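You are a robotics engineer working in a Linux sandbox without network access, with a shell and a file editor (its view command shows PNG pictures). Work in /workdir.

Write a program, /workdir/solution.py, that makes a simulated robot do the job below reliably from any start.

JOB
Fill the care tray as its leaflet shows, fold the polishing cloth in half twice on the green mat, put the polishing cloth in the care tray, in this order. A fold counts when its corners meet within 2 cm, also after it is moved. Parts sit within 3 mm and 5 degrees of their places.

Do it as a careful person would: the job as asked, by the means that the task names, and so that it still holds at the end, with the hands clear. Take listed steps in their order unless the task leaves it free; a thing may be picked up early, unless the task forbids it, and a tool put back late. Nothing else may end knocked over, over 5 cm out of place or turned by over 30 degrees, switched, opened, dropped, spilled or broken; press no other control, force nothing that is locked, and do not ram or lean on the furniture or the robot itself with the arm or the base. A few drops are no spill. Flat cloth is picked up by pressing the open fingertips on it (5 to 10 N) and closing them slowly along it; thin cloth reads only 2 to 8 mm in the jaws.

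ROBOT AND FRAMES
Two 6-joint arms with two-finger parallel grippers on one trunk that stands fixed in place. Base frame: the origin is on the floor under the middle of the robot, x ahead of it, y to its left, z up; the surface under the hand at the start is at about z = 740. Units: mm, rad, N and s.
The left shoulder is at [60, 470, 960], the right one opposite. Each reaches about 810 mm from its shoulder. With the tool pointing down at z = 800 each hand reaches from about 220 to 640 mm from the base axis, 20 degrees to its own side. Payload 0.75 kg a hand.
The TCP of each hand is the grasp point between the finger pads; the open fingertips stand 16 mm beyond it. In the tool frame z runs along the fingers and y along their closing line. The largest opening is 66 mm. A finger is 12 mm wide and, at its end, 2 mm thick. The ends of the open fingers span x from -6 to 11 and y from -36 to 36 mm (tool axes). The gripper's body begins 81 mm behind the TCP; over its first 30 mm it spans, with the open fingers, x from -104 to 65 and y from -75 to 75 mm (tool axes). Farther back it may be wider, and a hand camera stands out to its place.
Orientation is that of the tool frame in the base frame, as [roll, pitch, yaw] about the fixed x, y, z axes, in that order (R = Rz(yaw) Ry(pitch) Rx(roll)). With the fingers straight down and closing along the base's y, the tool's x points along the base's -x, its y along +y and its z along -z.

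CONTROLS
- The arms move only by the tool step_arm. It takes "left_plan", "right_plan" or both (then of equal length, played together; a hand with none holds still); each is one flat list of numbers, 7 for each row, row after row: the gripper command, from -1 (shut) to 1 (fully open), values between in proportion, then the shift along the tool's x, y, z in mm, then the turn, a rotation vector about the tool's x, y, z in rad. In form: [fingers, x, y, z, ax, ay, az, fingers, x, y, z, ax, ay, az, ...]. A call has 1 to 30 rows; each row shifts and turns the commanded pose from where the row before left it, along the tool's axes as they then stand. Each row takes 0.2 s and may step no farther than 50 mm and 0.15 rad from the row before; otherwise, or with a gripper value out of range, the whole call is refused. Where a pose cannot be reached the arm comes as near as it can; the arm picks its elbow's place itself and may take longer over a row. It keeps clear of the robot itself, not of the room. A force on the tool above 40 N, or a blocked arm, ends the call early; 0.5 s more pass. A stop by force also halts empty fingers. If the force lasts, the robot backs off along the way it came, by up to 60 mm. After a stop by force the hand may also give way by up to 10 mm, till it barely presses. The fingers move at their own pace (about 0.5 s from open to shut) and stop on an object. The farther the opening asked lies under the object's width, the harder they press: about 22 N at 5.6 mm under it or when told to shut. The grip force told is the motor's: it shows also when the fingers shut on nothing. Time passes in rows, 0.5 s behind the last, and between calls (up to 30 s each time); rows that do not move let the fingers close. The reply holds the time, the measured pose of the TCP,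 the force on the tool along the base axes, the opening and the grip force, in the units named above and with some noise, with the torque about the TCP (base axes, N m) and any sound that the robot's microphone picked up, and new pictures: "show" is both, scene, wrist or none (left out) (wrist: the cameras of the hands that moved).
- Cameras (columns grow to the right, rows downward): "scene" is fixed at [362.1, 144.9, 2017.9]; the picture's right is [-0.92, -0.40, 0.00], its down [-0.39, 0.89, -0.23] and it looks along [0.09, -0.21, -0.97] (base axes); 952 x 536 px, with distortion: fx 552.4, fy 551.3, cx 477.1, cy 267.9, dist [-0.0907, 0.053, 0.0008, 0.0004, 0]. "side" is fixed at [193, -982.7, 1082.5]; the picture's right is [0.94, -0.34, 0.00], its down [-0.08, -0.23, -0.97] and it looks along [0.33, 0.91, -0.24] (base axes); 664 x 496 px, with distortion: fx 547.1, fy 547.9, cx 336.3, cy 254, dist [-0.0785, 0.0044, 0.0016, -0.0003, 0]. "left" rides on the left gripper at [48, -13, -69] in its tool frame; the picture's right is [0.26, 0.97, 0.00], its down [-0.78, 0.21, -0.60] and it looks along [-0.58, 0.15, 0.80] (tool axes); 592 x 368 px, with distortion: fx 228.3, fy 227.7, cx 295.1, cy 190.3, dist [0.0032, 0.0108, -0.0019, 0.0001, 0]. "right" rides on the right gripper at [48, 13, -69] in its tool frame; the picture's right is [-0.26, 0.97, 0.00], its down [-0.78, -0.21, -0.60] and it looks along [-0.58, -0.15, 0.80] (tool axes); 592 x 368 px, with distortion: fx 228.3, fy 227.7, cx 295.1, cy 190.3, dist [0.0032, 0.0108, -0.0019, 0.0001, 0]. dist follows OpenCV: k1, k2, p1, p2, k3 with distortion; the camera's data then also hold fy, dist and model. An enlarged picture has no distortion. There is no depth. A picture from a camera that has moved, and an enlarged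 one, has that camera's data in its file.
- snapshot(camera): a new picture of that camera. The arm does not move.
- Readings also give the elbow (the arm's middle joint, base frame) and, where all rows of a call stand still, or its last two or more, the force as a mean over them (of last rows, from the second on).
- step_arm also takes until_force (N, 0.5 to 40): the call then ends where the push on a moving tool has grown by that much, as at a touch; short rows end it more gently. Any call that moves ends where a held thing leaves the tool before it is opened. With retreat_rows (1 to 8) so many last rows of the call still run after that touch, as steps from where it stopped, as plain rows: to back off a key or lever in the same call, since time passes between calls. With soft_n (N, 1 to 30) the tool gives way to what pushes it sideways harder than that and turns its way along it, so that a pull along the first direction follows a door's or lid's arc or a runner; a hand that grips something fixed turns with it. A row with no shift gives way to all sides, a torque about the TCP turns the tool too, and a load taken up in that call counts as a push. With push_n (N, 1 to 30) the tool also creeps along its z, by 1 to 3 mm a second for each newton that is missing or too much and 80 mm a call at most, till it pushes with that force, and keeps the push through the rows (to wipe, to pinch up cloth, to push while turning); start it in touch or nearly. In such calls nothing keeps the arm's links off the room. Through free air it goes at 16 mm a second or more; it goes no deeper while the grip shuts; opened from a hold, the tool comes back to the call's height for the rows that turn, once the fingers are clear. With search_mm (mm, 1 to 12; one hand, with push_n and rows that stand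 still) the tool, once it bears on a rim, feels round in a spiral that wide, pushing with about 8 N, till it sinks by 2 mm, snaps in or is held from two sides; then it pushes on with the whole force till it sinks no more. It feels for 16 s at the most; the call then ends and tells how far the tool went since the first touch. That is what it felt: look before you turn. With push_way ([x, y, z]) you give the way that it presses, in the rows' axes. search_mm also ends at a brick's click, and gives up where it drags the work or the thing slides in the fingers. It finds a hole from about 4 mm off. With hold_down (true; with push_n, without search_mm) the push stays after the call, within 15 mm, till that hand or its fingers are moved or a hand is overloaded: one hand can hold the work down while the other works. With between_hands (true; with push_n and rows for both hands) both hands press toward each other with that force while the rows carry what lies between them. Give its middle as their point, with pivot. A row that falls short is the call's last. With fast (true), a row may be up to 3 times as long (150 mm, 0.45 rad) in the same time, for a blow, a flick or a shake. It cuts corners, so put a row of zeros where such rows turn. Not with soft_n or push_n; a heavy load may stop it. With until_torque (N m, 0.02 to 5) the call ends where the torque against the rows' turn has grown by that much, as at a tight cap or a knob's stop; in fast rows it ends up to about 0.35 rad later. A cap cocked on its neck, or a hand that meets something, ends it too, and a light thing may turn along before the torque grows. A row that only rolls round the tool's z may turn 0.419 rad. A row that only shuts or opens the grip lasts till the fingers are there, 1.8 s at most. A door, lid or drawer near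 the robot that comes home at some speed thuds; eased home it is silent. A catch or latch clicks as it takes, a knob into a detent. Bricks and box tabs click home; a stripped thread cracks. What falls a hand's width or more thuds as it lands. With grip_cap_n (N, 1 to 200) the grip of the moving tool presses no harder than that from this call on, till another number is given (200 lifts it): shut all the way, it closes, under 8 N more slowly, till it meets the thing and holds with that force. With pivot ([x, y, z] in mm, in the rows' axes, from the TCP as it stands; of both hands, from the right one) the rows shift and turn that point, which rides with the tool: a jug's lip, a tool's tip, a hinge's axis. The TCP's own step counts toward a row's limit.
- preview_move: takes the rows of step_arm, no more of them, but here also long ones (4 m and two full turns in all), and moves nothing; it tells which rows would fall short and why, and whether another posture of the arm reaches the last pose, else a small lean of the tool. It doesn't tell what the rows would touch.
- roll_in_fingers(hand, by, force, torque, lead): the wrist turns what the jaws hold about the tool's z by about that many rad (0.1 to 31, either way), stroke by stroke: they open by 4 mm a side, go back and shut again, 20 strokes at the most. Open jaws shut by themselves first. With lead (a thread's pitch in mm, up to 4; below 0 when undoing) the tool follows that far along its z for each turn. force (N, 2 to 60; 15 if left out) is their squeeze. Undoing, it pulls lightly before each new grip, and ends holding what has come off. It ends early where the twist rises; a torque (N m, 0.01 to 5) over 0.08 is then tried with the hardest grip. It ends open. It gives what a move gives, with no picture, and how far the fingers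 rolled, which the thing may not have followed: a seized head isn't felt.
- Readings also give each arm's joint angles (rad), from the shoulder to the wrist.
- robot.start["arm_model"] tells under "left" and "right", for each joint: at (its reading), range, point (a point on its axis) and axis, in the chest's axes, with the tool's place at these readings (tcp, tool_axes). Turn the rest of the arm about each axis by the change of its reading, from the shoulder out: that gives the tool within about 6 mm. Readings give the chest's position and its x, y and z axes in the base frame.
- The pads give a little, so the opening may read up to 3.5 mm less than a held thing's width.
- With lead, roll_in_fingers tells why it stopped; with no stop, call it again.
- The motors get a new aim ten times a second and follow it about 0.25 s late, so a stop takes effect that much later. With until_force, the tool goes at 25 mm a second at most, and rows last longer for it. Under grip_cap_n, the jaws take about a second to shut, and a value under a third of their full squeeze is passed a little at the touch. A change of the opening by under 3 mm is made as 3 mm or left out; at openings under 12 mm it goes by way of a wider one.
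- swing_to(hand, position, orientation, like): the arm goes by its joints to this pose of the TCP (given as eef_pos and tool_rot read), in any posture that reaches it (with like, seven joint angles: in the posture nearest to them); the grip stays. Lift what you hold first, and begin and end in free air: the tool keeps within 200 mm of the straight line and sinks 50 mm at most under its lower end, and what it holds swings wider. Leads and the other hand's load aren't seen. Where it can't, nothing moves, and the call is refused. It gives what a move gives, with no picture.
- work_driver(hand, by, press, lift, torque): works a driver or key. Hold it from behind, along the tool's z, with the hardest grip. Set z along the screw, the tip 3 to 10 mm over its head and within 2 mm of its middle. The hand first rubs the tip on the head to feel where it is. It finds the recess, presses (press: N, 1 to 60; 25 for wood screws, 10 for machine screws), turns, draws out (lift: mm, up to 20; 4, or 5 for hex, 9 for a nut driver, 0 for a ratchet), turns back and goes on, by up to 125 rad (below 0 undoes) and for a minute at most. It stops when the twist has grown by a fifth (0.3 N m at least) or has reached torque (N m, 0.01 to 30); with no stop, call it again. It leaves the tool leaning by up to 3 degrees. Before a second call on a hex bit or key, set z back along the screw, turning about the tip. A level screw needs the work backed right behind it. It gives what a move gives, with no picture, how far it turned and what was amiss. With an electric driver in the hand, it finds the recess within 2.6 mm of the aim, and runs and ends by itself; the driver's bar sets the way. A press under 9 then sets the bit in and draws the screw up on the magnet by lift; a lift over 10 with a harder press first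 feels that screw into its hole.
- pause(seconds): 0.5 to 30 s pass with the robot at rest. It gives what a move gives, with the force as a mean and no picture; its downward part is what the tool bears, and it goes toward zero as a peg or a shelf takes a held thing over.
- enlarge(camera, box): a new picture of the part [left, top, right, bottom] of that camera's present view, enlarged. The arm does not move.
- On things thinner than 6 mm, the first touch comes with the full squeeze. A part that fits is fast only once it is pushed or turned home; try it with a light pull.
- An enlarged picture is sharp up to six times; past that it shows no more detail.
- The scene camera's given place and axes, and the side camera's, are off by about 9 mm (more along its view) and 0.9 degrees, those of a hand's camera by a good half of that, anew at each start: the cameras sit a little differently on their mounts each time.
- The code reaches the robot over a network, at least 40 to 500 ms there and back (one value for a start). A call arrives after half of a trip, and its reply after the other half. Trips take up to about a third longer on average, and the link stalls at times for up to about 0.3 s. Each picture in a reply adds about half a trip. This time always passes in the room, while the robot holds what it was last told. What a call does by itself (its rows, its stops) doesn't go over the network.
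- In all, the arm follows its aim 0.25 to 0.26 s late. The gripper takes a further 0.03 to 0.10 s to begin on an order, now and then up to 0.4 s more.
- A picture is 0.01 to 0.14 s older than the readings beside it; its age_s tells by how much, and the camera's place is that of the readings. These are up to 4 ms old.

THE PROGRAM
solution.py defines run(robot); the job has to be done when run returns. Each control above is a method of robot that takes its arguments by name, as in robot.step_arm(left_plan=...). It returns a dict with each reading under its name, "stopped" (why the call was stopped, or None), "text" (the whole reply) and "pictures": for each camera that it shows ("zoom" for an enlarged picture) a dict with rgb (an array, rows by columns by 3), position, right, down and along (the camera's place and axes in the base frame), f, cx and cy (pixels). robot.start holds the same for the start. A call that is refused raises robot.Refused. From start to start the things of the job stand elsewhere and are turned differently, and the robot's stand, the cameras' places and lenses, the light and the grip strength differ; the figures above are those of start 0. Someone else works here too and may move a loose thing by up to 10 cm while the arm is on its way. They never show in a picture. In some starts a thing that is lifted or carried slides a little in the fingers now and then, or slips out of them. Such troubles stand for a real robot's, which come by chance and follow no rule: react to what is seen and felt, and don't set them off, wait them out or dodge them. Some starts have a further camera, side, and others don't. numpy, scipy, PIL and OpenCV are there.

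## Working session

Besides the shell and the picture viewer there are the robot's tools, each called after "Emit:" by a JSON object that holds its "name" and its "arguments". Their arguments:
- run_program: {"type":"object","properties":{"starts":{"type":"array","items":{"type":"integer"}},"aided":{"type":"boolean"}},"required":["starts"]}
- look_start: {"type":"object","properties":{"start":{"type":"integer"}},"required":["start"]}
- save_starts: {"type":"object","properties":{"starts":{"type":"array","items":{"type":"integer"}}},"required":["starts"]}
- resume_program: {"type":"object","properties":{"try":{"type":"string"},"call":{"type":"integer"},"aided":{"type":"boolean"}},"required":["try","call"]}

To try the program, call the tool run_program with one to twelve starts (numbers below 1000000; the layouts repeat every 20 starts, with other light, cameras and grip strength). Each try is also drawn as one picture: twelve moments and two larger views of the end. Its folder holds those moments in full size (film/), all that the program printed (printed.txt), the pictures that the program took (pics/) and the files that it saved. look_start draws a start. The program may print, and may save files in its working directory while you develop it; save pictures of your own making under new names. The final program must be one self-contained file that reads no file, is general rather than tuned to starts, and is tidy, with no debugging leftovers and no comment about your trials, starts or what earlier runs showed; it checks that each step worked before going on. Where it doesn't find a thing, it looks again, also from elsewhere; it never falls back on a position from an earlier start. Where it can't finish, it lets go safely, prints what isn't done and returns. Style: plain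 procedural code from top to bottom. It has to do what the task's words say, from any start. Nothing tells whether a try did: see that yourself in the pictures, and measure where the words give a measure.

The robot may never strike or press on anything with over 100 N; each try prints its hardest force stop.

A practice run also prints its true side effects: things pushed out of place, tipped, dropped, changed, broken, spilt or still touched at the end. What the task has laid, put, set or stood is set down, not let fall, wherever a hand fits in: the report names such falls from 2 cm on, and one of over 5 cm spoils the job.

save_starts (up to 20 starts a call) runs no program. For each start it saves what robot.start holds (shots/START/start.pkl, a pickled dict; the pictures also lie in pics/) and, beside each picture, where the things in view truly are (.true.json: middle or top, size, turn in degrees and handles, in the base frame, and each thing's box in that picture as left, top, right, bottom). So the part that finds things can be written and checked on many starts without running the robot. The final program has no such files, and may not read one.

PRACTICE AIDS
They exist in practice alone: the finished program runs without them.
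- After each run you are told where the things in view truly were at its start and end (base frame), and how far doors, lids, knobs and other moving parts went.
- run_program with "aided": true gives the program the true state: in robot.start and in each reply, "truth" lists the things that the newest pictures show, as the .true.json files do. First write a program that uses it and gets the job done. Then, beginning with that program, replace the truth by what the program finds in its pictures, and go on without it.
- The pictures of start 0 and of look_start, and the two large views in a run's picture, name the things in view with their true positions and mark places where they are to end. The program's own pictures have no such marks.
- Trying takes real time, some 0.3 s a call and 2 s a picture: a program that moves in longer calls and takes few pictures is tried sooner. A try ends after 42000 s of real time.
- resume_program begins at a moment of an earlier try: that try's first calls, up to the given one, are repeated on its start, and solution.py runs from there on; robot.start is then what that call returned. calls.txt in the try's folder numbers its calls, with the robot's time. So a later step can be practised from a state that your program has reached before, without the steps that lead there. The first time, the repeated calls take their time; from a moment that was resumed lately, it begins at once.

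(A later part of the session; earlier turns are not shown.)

```bash
cd /workdir && cat s6_cloth.py
```

```text
# ---------------------------------------------------------------- seeing the cloth

def cloth_points(w, view, middle, half, step):
    """The points of a level grid that the cloth covers in this picture."""
    grid = ground_grid(middle, half, step, bench_z(w) + CLOTH_TOP)
    patch = ndimage.binary_opening(is_yellow(colours_at(view, grid)), np.ones((3, 3)))
    return grid[ndimage.binary_fill_holes(largest_patch(ndimage.binary_closing(patch, iterations=round(5 / step))))]


def cloth_outline(w, middle, half):
    """The corners of the cloth within this part of the bench (near left, near right, far right, far left), and its points."""
    points = cloth_points(w, look(w, "scene", ground_grid(middle, half, 20, middle[2]).reshape(-1, 3)), middle, half, 0.7)
    if len(points) < 3000:
        raise Setback("the cloth was not found")
    yaw = wrap(np.radians(cv2.minAreaRect(points[:, :2].astype(np.float32))[2]), np.pi / 2)
    corners = np.array([points[(points @ heading(yaw + np.radians(angle))).argmax()] for angle in (135, -135, -45, 45)])
    note('   cloth', carry(np.linalg.inv(mat_pose(w)), corners)[:, :2].round().astype(int).tolist(), 'area', round(len(points) * 0.49 / 100))
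    return corners, points


def see_cloth(w):
    """Find the whole cloth, with both hands out of the way."""
    for hand in HANDS:
        park(w, hand)
    points = cloth_points(w, look(w, "scene"), mat_pose(w)[:3, 3], (350, 600), 3)
    if len(points) < 300:
        raise Setback("the cloth was not found")
    return cloth_outline(w, (points.min(0) + points.max(0)) / 2, np.ptp(points, axis=0)[:2] / 2 + 25)


def on_outline(points, spot, inward):
    """This spot, moved along `inward` onto the mat at the cloth's outermost edge."""
    near = points[np.abs((points - spot) @ np.cross(UP, inward)) < 10]
    return spot + inward * ((near - spot) @ inward).min() + UP * (MAT_TOP - CLOTH_TOP)


# ---------------------------------------------------------------- gripping the cloth

def can_follow(w, hand, poses, gap):
    """Whether the arm can pass through these poses with the hand's body clear of everything."""
    points = hand_points(gap)
    body = points[points[:, 2] < -20]
    way = [nudged(a, difference(b, a) * share) for a, b in zip(poses, poses[1:]) for share in np.linspace(0, 1, 2 + int(np.linalg.norm(difference(b, a)[:3]) / 15))]
    return (within_reach(w, hand, poses[0]) and all(reach_to_spare(w, hand, pose, True) > 12 for pose in way)
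            and all(room_around(w, carry(pose, body)) > 7 for pose in way[::2]))


def pressing(w, hand, force):
    """The options for pressing down, and a little toward the shoulder, or the soft arm would skid outward."""
    pose = true_pose(w, hand)
    way = unit(-UP - 0.45 * heading(bearing(pose[:3, 3] - w.arms[hand].shoulder))) @ pose[:3, :3]
    return dict(push_n=force, push_way=[float(value) for value in way])


def land(w, hand, pose, opening):
    """Bring the open fingertips down on this pose till they touch, and again if they are off it."""
    w.arms[hand].gap, aim = opening, pose
    travel(w, hand, shifted(pose, UP * 18))
    for attempt in range(4):
        if attempt:
            glide(w, {hand: [shifted(true_pose(w, hand), UP * 35), shifted(aim, UP * 18)]}, 8)
        glide(w, {hand: [shifted(aim, UP * 7)]}, 4)
        glide(w, {hand: [shifted(aim, -UP * 5)]}, 3, until_force=4)
        miss = (true_pose(w, hand) - pose)[:3, 3] * [1, 1, 0]
        note('   land', hand, (miss @ pose[:3, :2]).round(1))
        if (np.abs(miss @ pose[:3, :2]) < (3.5, 2.2)).all():
            return
        aim = shifted(aim, -0.6 * miss)


def shut_on_cloth(w, hand):
    """Ease the push, so that the fingers can slide, and shut them."""
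    arm = w.arms[hand]
    set_gap(w, {hand: [arm.gap] * 3 + [0, 0]}, **pressing(w, hand, 1.0))
    if w.reading[hand + "_finger_force"] < 15:
        note('   weak', w.reading[hand + "_finger_gap"], w.reading[hand + "_finger_force"])
        set_gap(w, {hand: [w.reading[hand + "_finger_gap"] + 4.5, 0, 0]})
    note('   shut', w.reading[hand + "_finger_gap"], round(w.reading[hand + '_finger_force']))
    if w.reading[hand + "_finger_gap"] < 1.2:
        set_gap(w, {hand: [30, 30]})
        raise Setback(f"the {hand} hand did not get the cloth")
    arm.load = w.reading[hand + "_finger_gap"]


def pinch(w, hand, pose, opening):
    """Press the open fingertips on flat cloth and close them slowly along it."""
    land(w, hand, pose, opening)
    gaps = closing(opening, 14)
    play(w, {hand: [true_pose(w, hand)] * len(gaps)}, {hand: gaps}, **pressing(w, hand, 9.0))
    shut_on_cloth(w, hand)


def fingertips(w, hand, inward):
    """The outer and the inner fingertip."""
    tips = carry(true_pose(w, hand), [(0, side * w.reading[hand + "_finger_gap"] / 2, 0) for side in (1, -1)])
    return tips[np.argsort(tips @ inward)]


def rocked(pin, inward, axes, gap, climb):
    """The pose with the inner fingertip at `pin`, and by `climb` higher than the outer one."""
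    tilt = turn(np.cross(inward, UP) * np.arcsin(climb / gap))
    return frame(pin - tilt @ inward * gap / 2, tilt @ axes)


def closing(first, last):
    """Openings from the first to the last, in steps that the gripper does not leave out."""
    return np.linspace(first, last, 1 + int((first - last) / 3.3))


def rock(w, hand, inward, floor, steps, force):
    """While pressing, close toward the inner fingertip, with the outer one at the height `floor`.

    A step gives the opening, how much higher the inner tip is, and how far it is aimed inward.
    Returns the height at which the outer tip ends."""
    outer, inner = fingertips(w, hand, inward)
    level = turn(np.cross(UP, inward) * np.arcsin(unit(inner - outer)[2])) @ true_pose(w, hand)[:3, :3]
    track = [rocked(np.r_[inner[:2], floor + climb] + inward * ahead, inward, level, gap, climb) for gap, climb, ahead in steps]
    play(w, {hand: track}, {hand: [step[0] for step in steps]}, **pressing(w, hand, force))
    return fingertips(w, hand, inward)[0, 2]


def scoop_pose(edge, inward, axes, layers, opening):
    """The pose in which a scoop at this point of the lowest layer's edge begins, with the inner fingertip down."""
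    return rocked(edge + inward * (SCOOP_DEPTH + 3.5) + UP * LAYER * layers, inward, axes, opening, LAYER * layers - 2.5)


def scoop(w, hand, edge, inward, axes, layers, opening):
    """Take all layers at their edge, and lift it a little.

    The inner fingertip feels how thick they are. The outer one slides along the mat up to them.
    Then the inner one pins them, so that they rise into a ridge, and comes off before the fingers shut on that."""
    land(w, hand, scoop_pose(edge, inward, axes, layers, opening), opening)
    where = lambda tag: note('  ', tag, ((fingertips(w, hand, inward) - edge) @ inward).round(1), (fingertips(w, hand, inward)[:, 2] - bench_z(w) - MAT_TOP).round(1), w.reading[hand + '_force'][2]) or _close(w, hand)
    set_gap(w, {hand: [opening] * 5}, **pressing(w, hand, 3.5))
    where('felt')
    top, thick, clear = fingertips(w, hand, inward)[1, 2], LAYER * layers, 6.0
    floor = rock(w, hand, inward, top - thick, [(gap, clear, 0) for gap in [*closing(opening, SCOOP_DEPTH), SCOOP_DEPTH]], 3.5)
    thick, slack = np.clip(top - floor, 0.6 * thick, 1.6 * thick), 0.3 * layers - 0.8
    where(f'jog {top - floor:.1f}')
    lack = np.clip(SCOOP_DEPTH - (fingertips(w, hand, inward)[1] - edge) @ inward, -5, 4)
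    lack *= abs(lack) > 1.5
    gaps = [SCOOP_DEPTH + 2 * lack] * 2 + list(closing(SCOOP_DEPTH + 2 * lack, 14.6)) + [14.6]
    steps = [(gap, thick + np.interp(gap, (14.6, 18, 25), (2.5, 0.9 + slack, slack)), lack + np.clip(1.5 * k - 3, 0, 3)) for k, gap in enumerate(gaps)]
    rock(w, hand, inward, floor, [(gaps[0], clear, lack)] + steps, 9.0)
    where('swept')
    shut_on_cloth(w, hand)
    _close(w, hand)
    glide(w, {hand: [shifted(true_pose(w, hand), UP * 15 + inward * 4)]}, 8)
    note('   lifted', w.reading[hand + '_finger_gap'], round(w.reading[hand + '_finger_force']))


def release(w, paths, opening):
    """Open the fingers only a little, so that the layers stay, and take them away through these poses."""
    set_gap(w, {hand: np.linspace(opening / 2.7, opening, 4) for hand in paths})
    glide(w, paths, 12)


# ---------------------------------------------------------------- folding

def first_way(w, hand, grip, half, offset):
    """The price of the least leaning poses by which a hand takes its end of the middle line to the front, and these."""
    side = SIDE[hand]
    for price, first, last in sorted((abs(first - 20) + abs(last - 20) + abs(first - last), first, last)
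                                     for first in range(16, 45, 4) for last in range(4, 29, 4)):
        poses = [mat_pose(w) @ frame(offset + (x, side * (half - ease), z), turn([0, -np.radians(tilt), 0]) @ hand_axes(
            -side * np.pi / 2, np.radians(np.interp(x, (-60, 10), (last, first))))) for x, z, tilt, ease in FIRST_FOLD]
        poses = [grip @ frame(0, turn([0, -np.radians(first), 0]))] + poses[:-1] + [poses[-2] @ frame(UP * -35), poses[-1]]
        if can_follow(w, hand, poses, 30):
            return price, poses
    return np.inf, None


def plan_first_fold(w, corners):
    """Each hand's poses for the first fold, placed so that the later steps are within reach too."""
    middles = {"left": corners[[0, 3]].mean(0), "right": corners[[1, 2]].mean(0)}
    across, leftward = unit(middles["left"] - middles["right"]), mat_pose(w)[:3, 1]
    size = np.linalg.norm(corners[[0, 1]] - corners[[3, 2]], axis=1).mean()
    grips = {hand: frame(middles[hand] - side * PINCH_INSET * across, hand_axes(bearing(-side * across))) for hand, side in SIDE.items()}
    best = (np.inf, None)
    for shift in (10, 20, 0, -10):
        offset = np.array([max(0, NEAREST_CREASE - w.state[0] - FIRST_FOLD[-2][0]), shift, 0])
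        middle = carry(mat_pose(w), offset + (FIRST_FOLD[-2][0] + 56, 0, MAT_TOP))
        later = second_way(w, middle + leftward * 144, -leftward, 288)[0] + 2 * np.degrees(stowing_way(w, middle - leftward * 144, leftward, 0, SCOOP_OPENING)[0])
        if later < best[0]:
            ways = {hand: first_way(w, hand, grips[hand], size / 2 - PINCH_INSET + 5, offset) for hand in HANDS}
            price = later + sum(price for price, _ in ways.values()) + abs(shift - 14) / 2
            note('   plan', offset, round(later, 1), [price for price, _ in ways.values()])
            best = min(best, (price, {hand: poses for hand, (_, poses) in ways.items()}), key=lambda plan: plan[0])
    if best[1] is None:
        raise Stuck("the cloth is out of reach")
    return best[1]


def fold_first(w):
    """Pinch both ends of the middle line, lift till the halves hang together, and lay them down toward the robot."""
    corners, points = see_cloth(w)
    ways = plan_first_fold(w, corners)
    for hand in HANDS:
        for opening in (38.5, 41.0, 46.0):
            try:
                pinch(w, hand, ways[hand][0], opening)
                break
            except Setback:
                note('   pinch failed', opening)
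    glide(w, {hand: [shifted(true_pose(w, hand), UP * 90), ways[hand][1]] for hand in HANDS}, 15)
    note('   hang', np.linalg.norm((true_pose(w, 'left') - true_pose(w, 'right'))[:3, 3]).round(1), [w.reading[h + k] for h in HANDS for k in ('_finger_gap', '_finger_force')])
    _hang(w)
    glide(w, {hand: ways[hand][1:6] for hand in HANDS}, 12)
    glide(w, {hand: ways[hand][6:7] for hand in HANDS})
    release(w, {hand: [true_pose(w, hand) @ frame(UP * -35), ways[hand][-1]] for hand in HANDS}, 22)


def folding_poses(w, goal, inward, lean, tilt):
    """Poses that carry the gripped edge over to the point `goal` of the other one. The last two unroll the hem."""
    steps = [(243, 40, 0.15), (203, 78, 0.35), (153, 105, 0.55), (98, 72, 0.8), (44, 18, 1), (24, 38, 1), (9, 53, 1)]
    return [frame(goal - back * inward + UP * z, hand_axes(bearing(inward) + np.pi / 2, *np.radians([lean, -tilt * share])))
            for back, z, share in steps]


def second_way(w, edge, inward, length):
    """The best way to fold this edge of the strip over: its price, hand, lean, tilt, and how far the strip is first pulled back."""
    ways = [(1.5 * lean + abs(tilt + 12) + pull / 10, hand, lean, tilt, pull) for lean in (0, 6, 12, 18, 24, 30)
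            for hand, tilts, pulls in (("left", range(getattr(w, 'least', 0), 37, 6), (0, 30, 60, 90)), ("right", (-12, 0, 12), (0,))) for tilt in tilts for pull in pulls]
    for price, hand, lean, tilt, pull in sorted(ways):
        if pull > getattr(w, 'pull_limit', 99): continue
        first = scoop_pose(edge, inward, hand_axes(bearing(inward) + np.pi / 2, np.radians(lean)), 2, SCOOP_OPENING)
        last = rocked(edge + inward * 40, inward, hand_axes(bearing(inward) + np.pi / 2, np.radians(lean)), 14.6, 4.5)
        goal = edge + (length - pull) * inward
        swept = carry(frame(edge - inward * pull + UP * 10, first[:3, :3]), [(x, 0, 0) for x in range(-80, 81, 20)])
        if (within_reach(w, "right", frame(goal, hand_axes(0.0))) or not pull) and (not pull or room_around(w, swept) > 10) and can_follow(
                w, hand, [first, last] + folding_poses(w, goal, inward, lean, tilt), 50):
            return price, hand, lean, tilt, pull
    return np.inf, None, 0, 0, 0


def fold_second(w):
    """Scoop up the middle of the left edge, both layers, and carry it over to the right one."""
    corners, points = see_cloth(w)
    _judge(w, 'FOLD1')
    inward = unit(corners[2] - corners[3])
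    edge, goal = on_outline(points, corners[[0, 3]].mean(0), inward), on_outline(points, corners[[1, 2]].mean(0), -inward)
    _, hand, lean, tilt, pull = second_way(w, edge, inward, (goal - edge) @ inward)
    if hand is None:
        raise Stuck("the folded cloth is out of reach")
    note('fold 2:', hand, 'lean', lean, 'tilt', tilt, 'pull', pull, 'length', round((goal - edge) @ inward))
    scoop(w, hand, edge, inward, hand_axes(bearing(inward) + np.pi / 2, np.radians(lean)), 2, SCOOP_OPENING)
    aside = (true_pose(w, hand)[:3, 3] - edge) @ np.cross(UP, inward)
    if pull:
        glide(w, {hand: [shifted(true_pose(w, hand), -inward * pull - UP * 3)]}, 10)
        corners, points = cloth_outline(w, goal - inward * (pull + 40), (100, 90))
        inward = unit((corners[[1, 2]].mean(0) + aside * np.cross(UP, inward) - true_pose(w, hand)[:3, 3]) * [1, 1, 0])
        before, goal = goal, on_outline(points, corners[[1, 2]].mean(0), -inward)
        note('   pulled', (goal - before).round(), 'yaw', np.degrees(bearing(inward)).round(1), 'taut', ((goal - true_pose(w, hand)[:3, 3]) @ inward).round(1)); _judge(w, 'FOLD1')
    w.lower_edge = goal, -inward
    poses = folding_poses(w, goal + (aside - 3) * np.cross(UP, inward), inward, lean, tilt)
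    glide(w, {hand: poses[:-2]}, 12)
    note('   laid', (true_pose(w, hand) - poses[-3])[:3, 3].round(), w.reading[hand + '_finger_gap'])
    set_gap(w, {hand: np.linspace(12, 32, 4)})
    glide(w, {hand: poses[-2:]}, 12)


def stowing_way(w, edge, inward, aside, opening):
    """The least lean with which the right hand can take the folded cloth to the bay, and its poses."""
    yaw = bearing(inward) - np.pi / 2
    lifts = [(45, 45, 12), (65, 100, 15), (60, 160, 15)]
    steps = [(55, 160, 15), (58, 112, 17), (26, 76, 20), (-12, 50, 22), (-42, 32, 22), (-40, 11, 22)]
    for lean in np.radians([0, 6, 12, 18, 24, 30, 38]):
        poses = [scoop_pose(edge, inward, hand_axes(yaw, lean), 4, opening)] + [
            frame(edge + along * inward + UP * z, hand_axes(yaw, lean, np.radians(tilt))) for along, z, tilt in lifts] + [
            tray_pose(w) @ frame((BAY_MIDDLE[0] + aside, y, TRAY_FLOOR + z), hand_axes(0, lean, np.radians(tilt))) for y, z, tilt in steps]
        if can_follow(w, "right", poses[:4], opening) and can_follow(w, "right", poses[3:], 32):
            return lean, poses
    return np.inf, None


def stow_cloth(w):
    """Scoop up all four layers at their open side, let them hang over the bay and lay them down in it."""
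    corners, points = see_cloth(w)
    _judge(w, 'FOLD2')
    follow_tray(w)
    edge, inward = w.lower_edge
    overhang = (edge - on_outline(points, edge, inward)) @ inward
    opening = min(OPEN, SCOOP_OPENING + max(0, overhang - 3))
    lean, poses = stowing_way(w, edge, inward, (edge - corners.mean(0)) @ np.cross(inward, UP), opening)
    if poses is None:
        raise Stuck("the folded cloth is out of reach")
    note('carry: lean', np.degrees(lean).round(), 'overhang', overhang.round(1))
    hand = "right"
    scoop(w, hand, edge, inward, hand_axes(bearing(inward) - np.pi / 2, lean), 4, opening)
    glide(w, {hand: poses[1:5]}, 15); _film(w, hand)
    note('   over', w.reading[hand + '_finger_gap'])
    glide(w, {hand: poses[5:]}, 10); _film(w, hand)
    release(w, {hand: [true_pose(w, hand) @ frame(UP * -60)]}, 32)
    see_cloth(w)
    _judge(w, 'BAY')
```

```bash
cd /workdir && cat s4_parts_eye.py
```

```text
# ---------------------------------------------------------------- seeing the parts
# A part's pose has its origin in the middle of its foot and z along its height.

def shape_of(name):
    return STAND if name == "stand" else PARTS[name]


def distance_to(name, pose, points):
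    """Roughly how far these points lie outside that thing; below zero inside it."""
    shape, local = shape_of(name), (points - pose[:3, 3]) @ pose[:3, :3]
    height = local[..., 2]
    if "box" in shape:
        aside = (np.abs(local[..., :2]) - shape["box"]).max(-1)
    else:
        levels = np.array([piece[1:] for piece in shape["stack"]], float)
        aside = np.hypot(local[..., 0], local[..., 1]) - np.interp(height, levels[:, :2].ravel(), levels[:, 2:].ravel())
    return np.maximum(aside, np.maximum(-height, height - shape["height"]))


def pieces_of(name):
    """The thing as convex pieces: the colour and the corners of each."""
    shape = shape_of(name)
    if "box" in shape:
        (x, y), z = shape["box"], shape["height"]
        return [(shape["colour"], np.array([(i * x, j * y, k * z) for i in (-1, 1) for j in (-1, 1) for k in (0, 1)], float))]
    return [(colour, np.vstack([ring(UP * low, lower, 16)[:, 0], ring(UP * high, upper, 16)[:, 0]]))
            for colour, low, high, lower, upper in shape["stack"]]


def own_outline(name, eye):
    """The edges and the limbs of a thing in its own frame, for a camera at `eye` in that frame."""
    shape, lines = shape_of(name), []
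    if "box" in shape:
        corners = pieces_of(name)[0][1]
        for a, b in [(a, b) for a in range(8) for b in range(a) if a ^ b in (1, 2, 4)]:
            middle = (corners[a] + corners[b]) / 2
            lines.append(straight(corners[a], corners[b], unit(corners.mean(0) - middle),
                                  int(np.linalg.norm(corners[a] - corners[b]) / 3) + 2))
        return np.vstack(lines)
    below, was_facing = None, eye[2] < 0
    for colour, low, high, lower, upper in shape["stack"] + [(None, shape["height"], None, 0, 0)]:
        rim = ring(UP * low, max(lower, below[1]) if below else lower, 16 + int(shape["width"]))
        if colour:
            limb = (lower + (upper - lower) / (high - low) * (eye[2] - low)) / np.hypot(eye[0], eye[1])
            facing = -rim[:, 2] @ heading(bearing(eye)) > limb
            for sign in (-1, 1) if abs(limb) < 0.98 else ():
                outward = heading(bearing(eye) + sign * np.arccos(limb))
                lines.append(straight(UP * low + lower * outward, UP * high + upper * outward, -outward, int((high - low) / 3)))
        else:
            facing = np.full(len(rim), eye[2] > low)
        lines.append(rim[(facing != was_facing) | facing & bool(colour and below and below[0] != colour)])
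        below, was_facing = (colour, upper), facing
    return np.vstack(lines)


def visible_outline(w, view, name, pose):
    """Those rows of the thing's own outline that neither it, the tray nor another known thing covers."""
    eye = view.pose[:3, 3]
    outline = own_outline(name, carry(np.linalg.inv(pose), eye))
    points = carry(pose, outline[:, 0])
    rays = points[:, None] + unit(eye - points)[:, None] * np.r_[1:12, 12:130:3][:, None]
    in_tray = carry(np.linalg.inv(tray_pose(w)), points)
    sunk = (np.abs(in_tray[:, :2]) < TRAY_HALF).all(1) & (in_tray[:, 0] < INSERT_END) & (in_tray[:, 2] < INSERT_TOP - 1.5)
    free = (distance_to(name, pose, rays).min(1) > -0.25) & ~sunk
    for other, place in w.parts.items():
        if other != name:
            free &= distance_to(other, place, rays).min(1) > 1
    return outline[free]


def pixels_per_mm(view, points):
    return view.focal[0] / np.maximum(20, (points - view.pose[:3, 3]) @ view.pose[:3, 2])


def fit_part(w, view, name, guess, spread, reach):
    """Fit a part's edges in a picture. `spread` holds, as columns, the twists by which it may be off.

    Bright or rounded things look a little larger or smaller than they are, so their swell is fitted too.
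    Returns the pose and the share of its visible edges that were found where that pose has them."""
    pose, amounts = guess, np.zeros(spread.shape[1] + 1)

    def placed(outline):
        return carry_outline(pose, outline - 0.25 * amounts[-1] * outline[:, 2:] * [[1], [0], [0]])

    for width in reaches(reach * pixels_per_mm(view, guess[:3, 3])):
        outline = visible_outline(w, view, name, pose)
        if len(outline) < 10:
            return pose, 0.0
        pixels, normals, found, visible = find_edges(view, view.tint, placed(outline), width, 0.07)
        outline, pixels, normals = (rows[found & visible] for rows in (outline, pixels, normals))
        for scale in (width, width / 2, width / 3):
            points, _, inward = np.moveaxis(placed(outline), 1, 0)
            slopes, misses = edge_slopes(view, points, normals), ((pixels - project(view, points)) * normals).sum(1)
            slopes = np.c_[twist_slopes(slopes, points, pose[:3, 3]) @ spread, -0.25 * (slopes * inward).sum(1)]
            amounts = amounts + robust_step(slopes, misses, max(scale, 1), np.eye(len(amounts)), amounts)[0]
            pose = nudged(guess, spread @ amounts[:-1])
    return pose, (np.abs(misses) < 0.6 + 0.4 * pixels_per_mm(view, points)).sum() / max(25, visible.sum())


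def on_the_level(shift, swing=0.4):
    """The spread of a thing that may have shifted and turned on a level top."""
    return np.diag([shift, shift, 0.3, 0.002, 0.002, swing])


def learn_cast(w, view):
    """Take the mat's margin as that camera's measure of colour."""
    margin = carry(mat_pose(w), oblong(UP * MAT_TOP, np.subtract(MAT_HALF, 8), 60)[:, 0])
    tints = sample(np.where(view.hidden[..., None], np.float32(np.nan), view.tint), project(view, margin))
    w.casts[view.name] = np.nanmedian(tints, axis=0)


def likeness(w, view, colour):
    """How much each pixel looks like that colour, from 0 to 1."""
    if colour not in view.likeness:
        middle, width = COLOURS[colour]
        away = (((view.tint - w.casts[view.name] - middle) / width) ** 2).sum(-1)
        view.likeness[colour] = (np.exp(-away ** 2 / 40) * ~view.hidden).astype(np.float32)
    return view.likeness[colour]


def paint(view, name, pose):
    """Weights for each of the thing's colours, high on it and negative just around it, and their top left pixel."""
    pieces, level = pieces_of(name), carry(np.linalg.inv(pose), view.pose[:3, 3])[2]
    pieces.sort(key=lambda piece: -abs(piece[1][:, 2].mean() - level))
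    hulls = [project(view, carry(pose, corners)) for _, corners in pieces]
    margin = int(4 * pixels_per_mm(view, pose[:3, 3])) + 1
    corner = np.vstack(hulls).min(0).astype(int) - margin
    labels = np.zeros((np.vstack(hulls).max(0).astype(int) + margin + 1 - corner)[::-1], np.uint8)
    colours = sorted({colour for colour, _ in pieces})
    for (colour, _), hull in zip(pieces, hulls):
        cv2.fillConvexPoly(labels, cv2.convexHull((hull - corner).round().astype(np.int32)), 1 + colours.index(colour))
    outside, weights, total = ndimage.distance_transform_edt(labels == 0) > margin / 4, {}, 1e-9
    for index, colour in enumerate(colours, 1):
        inside = labels == index
        if colour in COLOURS and inside.any():
            around, size = outside & (ndimage.distance_transform_edt(~inside) < margin), np.sqrt(inside.sum())
            weights[colour] = inside / size - around * size / max(around.sum(), 2.5 * size * margin)
            total += size
    return {colour: (weight / total).astype(np.float32) for colour, weight in weights.items()}, corner


def point_under(view, pixel, height):
    """The point at that height which an enlarged picture shows at this pixel."""
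    ray = view.pose[:3, :3] @ np.r_[(pixel - view.centre) / view.focal, 1]
    return view.pose[:3, 3] + ray * (height - view.pose[2, 3]) / ray[2]


def match_colours(w, view, name, pose, reach):
    """Slide the thing's colours over the picture, up to `reach` mm from this pose: the best score and pose."""
    weights, corner = paint(view, name, pose)
    reach, scores = int(reach * pixels_per_mm(view, pose[:3, 3])), 0
    for colour, weight in weights.items():
        window = cv2.warpAffine(likeness(w, view, colour), np.c_[np.eye(2), reach - corner],
                                tuple(int(size + 2 * reach) for size in weight.shape[::-1]))
        scores = scores + cv2.matchTemplate(window, weight, cv2.TM_CCORR)
    shift = np.array(np.unravel_index(scores.argmax(), scores.shape)[::-1]) - reach
    middle = carry(pose, UP * 0.6 * shape_of(name)["height"])
    return scores.max(), shifted(pose, point_under(view, project(view, middle) + shift, middle[2]) - middle)


def ground_under(w, point):
    """The point of the bench, mat or tray that lies under this one."""
    on_mat, in_tray = (carry(np.linalg.inv(pose), point)[:2] for pose in (mat_pose(w), tray_pose(w)))
    height = CLOTH_TOP if (np.abs(on_mat) < MAT_HALF).all() else 0
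    if (np.abs(in_tray) < TRAY_HALF).all():
        height = INSERT_TOP if in_tray[0] < INSERT_END else TRAY_FLOOR
    return np.array([point[0], point[1], bench_z(w) + height])


def standing(name, spot):
    return [frame(spot, turn(UP * yaw)) for yaw in ANY_TURN[:12 if "box" in shape_of(name) else 1]]


def lying(name, spot):
    shape = PARTS[name]
    rests = zip((0, np.pi / 2), shape["box"]) if "box" in shape else [(0, shape["width"] / 2)]
    return [frame(spot + UP * rise, turn(UP * yaw) @ turn([0, -np.pi / 2, 0]) @ turn(UP * roll)) @ frame(UP * -shape["height"] / 2)
            for roll, rise in rests for yaw in ANY_TURN]


def middle_of(name, pose):
    return carry(pose, UP * shape_of(name)["height"] / 2)


def search(w, view, name, guesses, reach):
    """A score of at most 1 and the likeliest pose of the thing within `reach` mm of one of these guesses.

    Places where a hand has missed it before score less."""
    rough = sorted((match_colours(w, view, name, pose, reach) for pose in guesses), key=lambda found: -found[0])
    best, tried = (0.0, None), []
    for _, pose in rough:
        middle = middle_of(name, pose)
        taken = any(distance_to(other, place, middle) < 2 for other, place in w.parts.items() if other != name)
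        if len(tried) < 10 and not taken and sum(np.linalg.norm(middle - other) < 30 for other in tried) < 3:
            tried.append(middle)
            pose, edges = fit_part(w, view, name, match_colours(w, view, name, pose, 10)[1], on_the_level(3), 3)
            score = np.sqrt(max(0, match_colours(w, view, name, pose, 0)[0]) * edges)
            score *= 0.6 ** sum(missed == name and np.linalg.norm(place - middle) < 15 for missed, place in w.misses)
            best = max(best, (score, pose), key=lambda found: found[0])
    return best
```

```bash
cd /workdir && cat s5_parts.py
```

```text
# ---------------------------------------------------------------- keeping clear

def solid(corners, step):
    """Points that fill a block whose 8 corners are ordered as a 2 x 2 x 2 array."""
    corners = np.reshape(corners, (2, 2, 2, 3)).astype(float)
    shares = [np.linspace(0, 1, 2 + int(np.linalg.norm(np.diff(corners, axis=k), axis=-1).max() / step)) for k in range(3)]
    return np.einsum("ia,jb,kc,abcd->ijkd", *[np.c_[1 - share, share] for share in shares], corners, optimize=True).reshape(-1, 3)


def hand_points(gap):
    body = [[(x, y, z) for x in xs for y in ys for z in zs] for xs, ys, zs in HAND_BODY]
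    return np.vstack([solid(block, 7) for block in finger_blocks(gap)] + [solid(block, 12) for block in body])


def corners_of(name, pose):
    return carry(pose, np.vstack([corners for _, corners in pieces_of(name)]))


def moving_points(w, hand):
    """Points of the hand and of the part that it holds, in the tip frame."""
    arm, points = w.arms[hand], hand_points(max(w.arms[hand].gap, w.reading[hand + "_finger_gap"]))
    return np.vstack([points, corners_of(arm.holds, arm.held)]) if arm.holds else points


def room_around(w, points, apart_from=None):
    """How near these points come to the bench, the tray or a known thing. Room below counts fourfold."""
    local = carry(np.linalg.inv(tray_pose(w)), points)
    beyond, height = (np.abs(local[:, :2]) - TRAY_HALF).max(1), local[:, 2]
    rim = np.maximum(np.abs(beyond + TRAY_WALL / 2) - TRAY_WALL / 2, height - TRAY_TOP)
    insert = np.maximum(np.maximum(beyond, local[:, 0] - INSERT_END), 4 * (height - INSERT_TOP))
    return min([rim.min(), insert.min(), 4 * height.min()] +
               [distance_to(name, pose, points).min() for name, pose in w.parts.items() if name != apart_from])


def roll_of(w, hand, pose):
    """How far the wrist is turned away from straight ahead."""
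    return wrap(bearing(pose[:3, 1]) - np.pi / 2 - bearing(pose[:3, 3] - w.arms[hand].shoulder))


def way_between(w, hand, start, end):
    """Poses from start to end, with the wrist turning the way that its range allows."""
    yaws = [bearing(pose[:3, 3] - w.arms[hand].shoulder) + roll_of(w, hand, pose) for pose in (start, end)]
    first, last = (turn(-UP * yaw) @ pose[:3, :3] for yaw, pose in zip(yaws, (start, end)))
    return [frame(start[:3, 3] + share * (end[:3, 3] - start[:3, 3]),
                  turn(UP * np.interp(share, (0, 1), yaws)) @ turn(share * turn_of(last @ first.T)) @ first)
            for share in np.linspace(0, 1, 25)]


def travel(w, hand, goal, stride=30.0):
    """Come down on a pose, by a way just high enough that the hand and its load pass over everything."""
    points, way = moving_points(w, hand), way_between(w, hand, true_pose(w, hand), shifted(goal, UP * 20))
    lows = [carry(pose, points)[:, 2].min() - bench_z(w) for pose in way]
    for level in range(22, 220, 10):
        lifted = [shifted(pose, UP * max(0, level - low)) for pose, low in zip(way, lows)]
        if all(room_around(w, carry(pose, points)) > 16 for pose in lifted):
            break
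    glide(w, {hand: lifted + [goal]}, stride)


def park(w, hand):
    if np.linalg.norm(difference(park_pose(w, hand), true_pose(w, hand))[:3]) > 60:
        travel(w, hand, park_pose(w, hand), 45)


def rise(w, hand, height):
    """Go straight up till the tip is that far above the bench."""
    pose = true_pose(w, hand)
    if pose[2, 3] < bench_z(w) + height - 5:
        glide(w, {hand: [shifted(pose, UP * (bench_z(w) + height - pose[2, 3]))]}, 18)


# ---------------------------------------------------------------- choosing how to hold a part
# A hold is the part's pose in the tip frame.

def like_places(name, pose, price=0.0):
    """This pose with the part turned about its height in every way that leaves it as it was."""
    return [(price, pose @ frame(0, turn(UP * angle))) for angle in ANY_TURN[::12 if "box" in PARTS[name] else 1]]


def standing_places(name, spot):
    """Ways to stand a part on this spot. A stick is best turned so that it faces both arms."""
    return [(8 * ("box" in PARTS[name]) * abs(wrap(yaw - np.pi / 4, np.pi / 2)), frame(spot, turn(UP * yaw))) for yaw in ANY_TURN]


def lying_places(w, hand, name, spot):
    """Ways to lay a part on this spot with its top toward that arm, which can then stand it up."""
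    toward = bearing(w.arms[hand].shoulder - spot)
    return [(4 * abs(wrap(bearing(pose[:3, 2]) - toward)), pose @ frame(0, turn(UP * roll)))
            for pose in lying(name, spot) for roll in (0, np.pi) if abs(wrap(bearing(pose[:3, 2]) - toward)) < 0.7]


def width_in(name, held):
    shape = PARTS[name]
    if "box" in shape:
        return 2 * np.abs(held[1, :2]) @ shape["box"]
    return shape["width"]


def gripped(name, held):
    """The hold once the jaws have centred the part and set it square between them."""
    angle = bearing(held[1, :2])
    angle -= wrap(angle, np.pi / 2) if "box" in PARTS[name] else 0
    pivot = carry(held, UP * -(held[:3, 3] @ held[:3, 2]))
    squaring = turn(np.cross(held[:3, :3] @ heading(angle), [0, 1, 0]))
    return frame(pivot * [1, 0, 1], squaring) @ frame(-pivot) @ held


def ways_to_hold(name, upright):
    """Holds with their prices. A lying part is held aslant, so that the hand can stand it up."""
    shape = PARTS[name]
    sides = [(side + off, 25 * abs(off)) for side in (0, np.pi / 2) for off in (0, -0.3, 0.3)] if "box" in shape else [(0, 0)]
    leans = (12, 0, 20, 28, 36, 44, -12, -24) if upright else (56, 48, 64, 76, 90, 104, 120, 132, -48, -56, -70, -90, -110, -130)
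    for side, price in sides:
        for rank, height in enumerate(shape["grips"]):
            for lean in leans:
                axes = hand_axes(side, np.radians(lean))
                grip = frame(UP * height + (6 if upright else 2.5) * axes[:, 2], axes)
                yield price + 2 * rank + abs(abs(lean) - leans[0]) / 8 + 2 * (lean < 0), np.linalg.inv(grip)


def best_place(w, hand, name, held, places, opening):
    """Of these priced poses of a held part, the one that suits the hand best, and its whole price."""
    options, best, points = [], (np.inf, None), hand_points(min(OPEN, width_in(name, held) + opening))
    for price, place in places:
        pose = place @ np.linalg.inv(held)
        if abs(pose[2, 1]) < 0.15 and pose[2, 2] < -0.2:
            spare = min(reach_to_spare(w, hand, shifted(pose, UP * lift)) for lift in (0, 90))
            if spare > 8:
                options.append((price + roll_of(w, hand, pose) ** 2 + max(0, 45 - spare) ** 2 / 200, place, pose))
    for price, place, pose in sorted(options, key=lambda option: option[0]):
        room = room_around(w, carry(pose, points), name) if price < best[0] else 0
        if room > 1.5:
            best = min(best, (price + max(0, 10 - room) ** 2 / 4, place), key=lambda pair: pair[0])
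    return best


def choose_hold(w, hand, name, goals):
    """The price of bringing a part to one of these poses, the best hold, and the part's pose as turned for it."""
    best = (np.inf, None, None)
    for price, held in sorted(ways_to_hold(name, w.parts[name][2, 2] > 0.9), key=lambda way: way[0]):
        if price < best[0]:
            taking, place = best_place(w, hand, name, held, like_places(name, w.parts[name]), 16)
            if price + taking < best[0]:
                putting = best_place(w, hand, name, gripped(name, held), goals, 9)[0]
                best = min(best, (price + taking + putting, held, place), key=lambda plan: plan[0])
    return best


# ---------------------------------------------------------------- finding the parts

def spots_around(w, middle, half, step):
    return [ground_under(w, point) for point in ground_grid(middle, half, step, 0).reshape(-1, 3)]


def look_at_spots(w, camera, spots, margin):
    return look(w, camera, np.vstack([np.add(spots, (x, y, z)) for x in (-margin, margin) for y in (-margin, margin) for z in (0, 90)]))


def guesses_at(w, name, spots, stances):
    in_stand = [w.parts["stand"] @ frame((0, y, 4)) for y in (-40, 40)] if "pen" in name and "stand" in w.parts else []
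    return in_stand + [pose for spot in spots for stance in stances for pose in stance(name, spot)]


def hunt(w, name):
    """Look for a thing all over the bench, standing or fallen: from above, then through the hands' cameras."""
    stances, best = (standing,) if name == "stand" else (standing, lying), (0.0, None)
    last = w.parts[name][:3, 3] if name in w.parts else carry(mat_pose(w), (0, 300, 0))
    areas = [last] + sorted((carry(mat_pose(w), (x, y, 0)) for x in (-90, 190) for y in (-420, -140, 140, 420)),
                            key=lambda area: np.linalg.norm(area - last))
    for area in areas:
        spots = spots_around(w, area, (100, 100), 100)
        found = search(w, look_at_spots(w, "scene", spots, 70), name, guesses_at(w, name, spots, stances), 60)
        best = max(best, found, key=lambda found: found[0])
        note('   hunt', name, area, round(found[0], 2), None if found[1] is None else found[1][:3, 2:].T.ravel())
        if best[0] > 0.62:
            return best[1]
    for area in areas[:5] if best[1] is None else [best[1][:3, 3]] + areas[:4]:
        hand = "left" if area[1] > 0 else "right"
        way = (area - w.arms[hand].shoulder) * [1, 1, 0]
        outlook = w.arms[hand].shoulder + unit(way) * np.clip(np.linalg.norm(way) - 90, 260, 530)
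        travel(w, hand, frame([*outlook[:2], bench_z(w) + 190], hand_axes(bearing(way))), 45)
        view = look(w, hand)
        score, pose = search(w, view, name, guesses_at(w, name, spots_around(w, area, (120, 120), 60), stances), 35)
        note('   hunt', hand, name, area, round(score, 2), None if pose is None else pose[:3, 2:].T.ravel())
        park(w, hand)
        if score > 0.62:
            return pose
    if best[0] < 0.45:
        raise Stuck(f"the {name} was not found")
    return best[1]


def find_parts(w):
    """Make sure of every part that is not in the tray or in a hand, where it was or else anew."""
    zone = spots_around(w, carry(mat_pose(w), (40, 330, 0)), (220, 165), 110)
    names = [name for name in PARTS if name not in w.seated and name not in [arm.holds for arm in w.arms.values()]]
    if "stand" not in w.parts:
        view, names = look_at_spots(w, "scene", zone, 50), ["stand"] + names
    elif names:
        view = look_at_spots(w, "scene", [w.parts[name][:3, 3] for name in names], 60)
    lost = []
    for name in names:
        if name in w.parts:
            score, pose = search(w, view, name, [w.parts[name]], 5)
        else:
            score, pose = search(w, view, name, guesses_at(w, name, [] if "pen" in name else zone, (standing,)), 10 if "pen" in name else 70)
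        note('   seen', name, round(score, 2), '' if name not in w.parts or pose is None else (pose - w.parts[name])[:3, 3])
        if score > (0.36 if name in w.parts else 0.5):
            w.parts[name] = pose
        else:
            lost.append(name)
    for name in lost:
        w.parts[name] = hunt(w, name)


def relay_spot(w, view, name):
    """A free, even place on the cloth or mat that both hands reach well."""
    best = (np.inf, None)
    for spot in carry(mat_pose(w), ground_grid((0, 0), np.subtract(MAT_HALF, 35), 10, 0)).reshape(-1, 3):
        price = max(np.linalg.norm(spot - arm.shoulder) for arm in w.arms.values()) + abs(spot[1]) / 4
        price += 1.2 * max(0, w.state[0] - MAT_HALF[0] + 70 - spot[0])
        if price < best[0]:
            yellow = is_yellow(colours_at(view, ring(spot + UP * MAT_TOP, PARTS[name]["width"] / 2 + 18, 12)[:, 0]))
            price += 8 * min(yellow.sum(), (~yellow).sum()) + 3 * max(0, 70 - room_around(w, spot[None] + UP * 30, name))
            best = min(best, (price, spot + UP * (CLOTH_TOP if yellow.mean() > 0.5 else MAT_TOP)), key=lambda pair: pair[0])
    return best[1]


def look_over(w):
    """With both hands out of the way, see where the tray and the parts are now."""
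    for hand in HANDS:
        park(w, hand)
    before = tray_pose(w)
    if not follow_tray(w) and not any(find_tray(w, look(w, "scene")) for _ in range(2)):
        raise Stuck("the care tray was not found")
    note('   tray', difference(tray_pose(w), before)[[0, 1, 5]] * [1, 1, 57])
    find_parts(w)


# ---------------------------------------------------------------- taking and setting down

def look_at_part(w, hand, name, pose, margin=14.0):
    return look(w, hand, np.vstack([corners_of(name, pose) + margin * heading(k * np.pi / 2) for k in range(4)]))


def best_fit(w, view, name, guesses, spread, reach):
    """Fit from one guess after the other, till a fit is good."""
    best = (guesses[0], 0.0)
    for guess in guesses:
        best = max(best, fit_part(w, view, name, guess, spread, reach), key=lambda fit: fit[1])
        if best[1] > 0.72:
            break
    return best


def take(w, hand, name, held):
    """Look at a part from close by, come down on it and grip it."""
    arm, pose = w.arms[hand], w.parts[name]
    grip = pose @ np.linalg.inv(held)
    arm.gap = min(OPEN, width_in(name, held) + 16)
    height = corners_of(name, pose)[:, 2].max() + 18 - grip[2, 3]
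    outlook = shifted(grip, height * (UP - grip[:3, 2] * [1, 1, 0]))
    while room_around(w, carry(outlook, moving_points(w, hand))) < 10:
        outlook = shifted(outlook, UP * 10)
    travel(w, hand, outlook, 40)
    guesses = [pose] + [shifted(pose, 7 * heading(angle)) for angle in ANY_TURN[::4]]
    pose, edges = best_fit(w, look_at_part(w, hand, name, pose), name, guesses, np.diag([4, 4, 1.2, 0.02, 0.02, 0.3]), 6)
    note(name, hand, 'moved', difference(pose, w.parts[name])[:3], round(edges, 2), 'lean', np.degrees(np.arccos(-grip[2, 2])).round(), 'yaw', np.degrees(bearing(grip[:3, 1]) - np.pi / 2).round(), 'spare', round(reach_to_spare(w, hand, grip)), 'room', round(room_around(w, carry(grip, moving_points(w, hand)), name), 1))
    if edges < 0.5:
        w.misses.append((name, middle_of(name, w.parts[name])))
        raise Setback(f"the {name} is not where it was")
    w.parts[name], grip = pose, pose @ np.linalg.inv(held)
    travel(w, hand, shifted(grip, UP * 14), 20)
    for attempt in range(3):
        glide(w, {hand: [grip]}, 6)
        miss = carry(np.linalg.inv(grip), true_pose(w, hand)[:3, 3])
        note('   miss', miss)
        if np.abs(miss).max() < 3.5 or attempt == 2:
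            break
        glide(w, {hand: [shifted(grip, UP * 30), shifted(grip, UP * 14)]}, 8)
    opening, width = arm.gap, width_in(name, gripped(name, held))
    set_gap(w, {hand: np.r_[np.linspace(opening, width - 2, 5), 0, 0]})
    gap = w.reading[hand + "_finger_gap"]
    note('   shut', _state(w, [hand]))
    if not width - 5 < gap < width + 3:
        set_gap(w, {hand: [opening] * 2})
        raise Setback(f"the {hand} hand did not get the {name}")
    arm.holds, arm.load, arm.held = name, gap, gripped(name, np.linalg.inv(true_pose(w, hand)) @ w.parts.pop(name))


def check_hold(w, hand, view=None):
    """See how the part sits in the fingers: it may have slid down or swung about the pads."""
    arm = w.arms[hand]
    view = view or look_at_part(w, hand, arm.holds, true_pose(w, hand) @ arm.held, 20)
    check_grip(w, hand)
    tip = view.pose @ np.linalg.inv(arm.lens)
    pads, guess = carry(tip, (0, 0, -8)), tip @ arm.held
    spread = np.c_[np.kron(np.eye(2), tip[:3, :3]) * [0.5, 0.5, 0.5, 0.015, 0.06, 0.02], np.r_[3 * UP, 0, 0, 0]]
    spread[:3] += np.cross(spread[3:].T, guess[:3, 3] - pads).T
    guesses = [frame(pads - UP * slide, turn(tip[:3, 1] * swing)) @ frame(-pads) @ guess
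               for swing in (0, 0.13, -0.13, 0.26, -0.26) for slide in (0, 7, 14)]
    pose, edges = best_fit(w, view, arm.holds, guesses, spread, 4)
    note('   hold', (np.linalg.inv(tip) @ pose - arm.held)[:3, 3], 'tilt', np.degrees(np.cross(guess[:3, 2], pose[:3, 2]) @ tip[:3, :3]), round(edges, 2))
    if edges > 0.4:
        arm.held = np.linalg.inv(tip) @ pose


def let_go(w, hand, opening):
    arm, gap = w.arms[hand], w.reading[hand + "_finger_gap"]
    w.parts[arm.holds], arm.holds = true_pose(w, hand) @ arm.held, None
    set_gap(w, {hand: np.minimum(OPEN, gap + np.array([-3, 0, 3, opening, opening]))})


def foot_of(w, hand):
    return true_pose(w, hand) @ w.arms[hand].held


def set_down(w, hand, places):
    """Set the held part down in one of these poses, a little firmly, so that it is not let fall."""
    arm, name = w.arms[hand], w.arms[hand].holds
    place = best_place(w, hand, name, arm.held, places, 9)[1]
    if place is None:
        place = foot_of(w, hand)
        place = shifted(place, places[0][1][:3, 3] - place[:3, 3] + UP * (place[2, 3] - corners_of(name, place)[:, 2].min()))

    def over(height):
        return shifted(place, UP * height) @ np.linalg.inv(arm.held)

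    travel(w, hand, over(18))
    check_hold(w, hand)
    glide(w, {hand: [over(18), over(8)]}, 6)
    for depth in (2.5, 4, 6):
        touched = glide(w, {hand: [over(-depth)]}, 2.5, until_force=6)
        note('   down', touched, (foot_of(w, hand) - place)[:3, 3], np.degrees(np.cross(place[:3, 2], foot_of(w, hand)[:3, 2])), _state(w, [hand]))
        if foot_of(w, hand)[2, 3] < place[2, 3] + depth - 2:
            break
    let_go(w, hand, min(26, 9 + room_around(w, carry(true_pose(w, hand), moving_points(w, hand)))))
    w.parts[name] = shifted(place, (w.parts[name] - place)[:3, 3] * [1, 1, 0])
    rise(w, hand, PARTS[name]["height"] + 25)


def look_at_hole(w, name):
    """From one picture, see how the part sits in the right hand and where exactly its hole is."""
    mouth = carry(hole_pose(w, name), UP * HOLE_DEPTH)
    view = look(w, "right", np.vstack([ring(mouth, 50, 8)[:, 0], true_pose(w, "right")[:3, 3]]))
    check_hold(w, "right", view)
    for other, place in [*w.parts.items(), (name, foot_of(w, "right"))]:
        for _, corners in pieces_of(other):
            hide(view, carry(place, corners), 3)
    w.spread[TRAY, TRAY] += np.diag([2.0, 2.0, 0.008]) ** 2
    before = hole_pose(w, name)[:3, 3] - true_pose(w, 'right')[:3, 3]
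    found = calibrate(w, view, ["holes"], 7 * pixels_per_mm(view, mouth))
    note('   holes', found, hole_pose(w, name)[:3, 3] - true_pose(w, 'right')[:3, 3] - before)
    return found


def seat(w, name):
    """Put the part in the right hand into its hole. Returns whether it went in.

    The hand tilts a little on its way down, so that all joints keep running and none sticks."""
    hand, arm = "right", w.arms["right"]
    place = best_place(w, hand, name, arm.held, like_places(name, hole_pose(w, name)), 9)[1]
    if place is None:
        return False
    spin, errors, allowance = np.linalg.inv(hole_pose(w, name)) @ place, [], np.zeros(3)
    tilts = [0.003 * heading(bearing(place[:3, 3] - arm.shoulder) + angle) for angle in ANY_TURN[3::6]]

    def over(height, tilt=np.zeros(3)):
        twist = np.r_[allowance + UP * (HOLE_DEPTH + height), tilt * max(height, -5)]
        return nudged(hole_pose(w, name) @ spin, twist) @ np.linalg.inv(arm.held)

    def miss():
        return (foot_of(w, hand) - hole_pose(w, name))[:3, 3]

    for attempt in range(8):
        camera_side = over(0)[:3, 0]
        for height in (22, 45):
            travel(w, hand, shifted(over(height), -(22 + (33 + height) * camera_side[2]) * camera_side * [1, 1, 0]))
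            if look_at_hole(w, name):
                break
        else:
            raise Setback(f"the hole for the {name} is not where it was")
        joints = joints_for(w, hand, over(0), read_joints(w, hand))
        tilt = max(tilts, key=lambda tilt: np.abs(joints_for(w, hand, over(15, tilt), joints) - joints)[:5].min())
        glide(w, {hand: [over(max(30, height), tilt), over(12, tilt)]}, 8)
        glide(w, {hand: [over(level, tilt) for level in (0, -5, -HOLE_DEPTH - 4)]}, 3, until_force=3.5)
        note('   went', miss(), w.reading['right_force'])
        if 3 < miss()[2] < HOLE_DEPTH - 3 or miss()[2] > HOLE_DEPTH + 3:
            glide(w, {hand: [shifted(true_pose(w, hand), -UP * (miss()[2] + 4))]}, 3, until_force=5)
            note('   more', miss(), w.reading['right_force'])
        if miss()[2] < 4:
            check_hold(w, hand)
        if miss()[2] < 4:
            let_go(w, hand, 9)
            w.seated.append(name)
            rise(w, hand, PARTS[name]["height"] + 25)
            return True
        errors.append((miss() - allowance) * [1, 1, 0])
        allowance = 0.25 * attempt * heading(2.4 * attempt) - np.sum(errors, axis=0) / (len(errors) + 1.5)
        glide(w, {hand: [shifted(true_pose(w, hand), UP * (HOLE_DEPTH + 22 - miss()[2]))]}, 7)
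    return False


def stand_for_right(w, name, spot):
    """Stand a part on the spot. A fallen one may first have to be laid there the other way round."""
    for laying in (False, True):
        goals = {hand: lying_places(w, hand, name, spot) if laying else standing_places(name, spot) for hand in HANDS}
        plans = {hand: choose_hold(w, hand, name, goals[hand]) for hand in HANDS}
        hand = min(HANDS, key=lambda hand: plans[hand][0])
        if plans[hand][1] is not None:
            _, held, w.parts[name] = plans[hand]
            take(w, hand, name, held)
            set_down(w, hand, goals[hand])
            if laying:
                raise Setback(f"the {name} had to be turned round")
            return
    raise Stuck(f"the {name} is out of reach")


def bring_to_tray(w, name):
    """Take a part with the right hand and seat it. One out of its reach is first stood on the mat for it."""
    look_over(w)
    spot, goals = relay_spot(w, look(w, "scene"), name), like_places(name, hole_pose(w, name))
    if w.arms["left"].holds:
        set_down(w, "left", standing_places(name, spot))
    elif not w.arms["right"].holds and (w.parts[name][2, 2] < 0.9 or choose_hold(w, "right", name, goals)[0] > 5):
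        stand_for_right(w, name, spot)
    park(w, "left")
    if not w.arms["right"].holds:
        _, held, place = choose_hold(w, "right", name, goals)
        if held is None:
            raise Setback(f"the right hand has no hold on the {name}")
        w.parts[name] = place
        take(w, "right", name, held)
    if not seat(w, name):
        set_down(w, "right", standing_places(name, spot))
        raise Setback(f"the {name} did not go into its hole")


def persist(w, what, step, *arguments, tries=8):
    """Repeat a step after each setback, that often at the most."""
    for attempt in range(tries):
        try:
            for hand in HANDS if attempt else ():
                rise(w, hand, 130)
            return step(w, *arguments)
        except Setback as setback:
            print(f"Trying again: {setback}")
            note('SETBACK', setback, len(w.robot.log))
    raise Stuck(f"{what} failed {tries} times")
```

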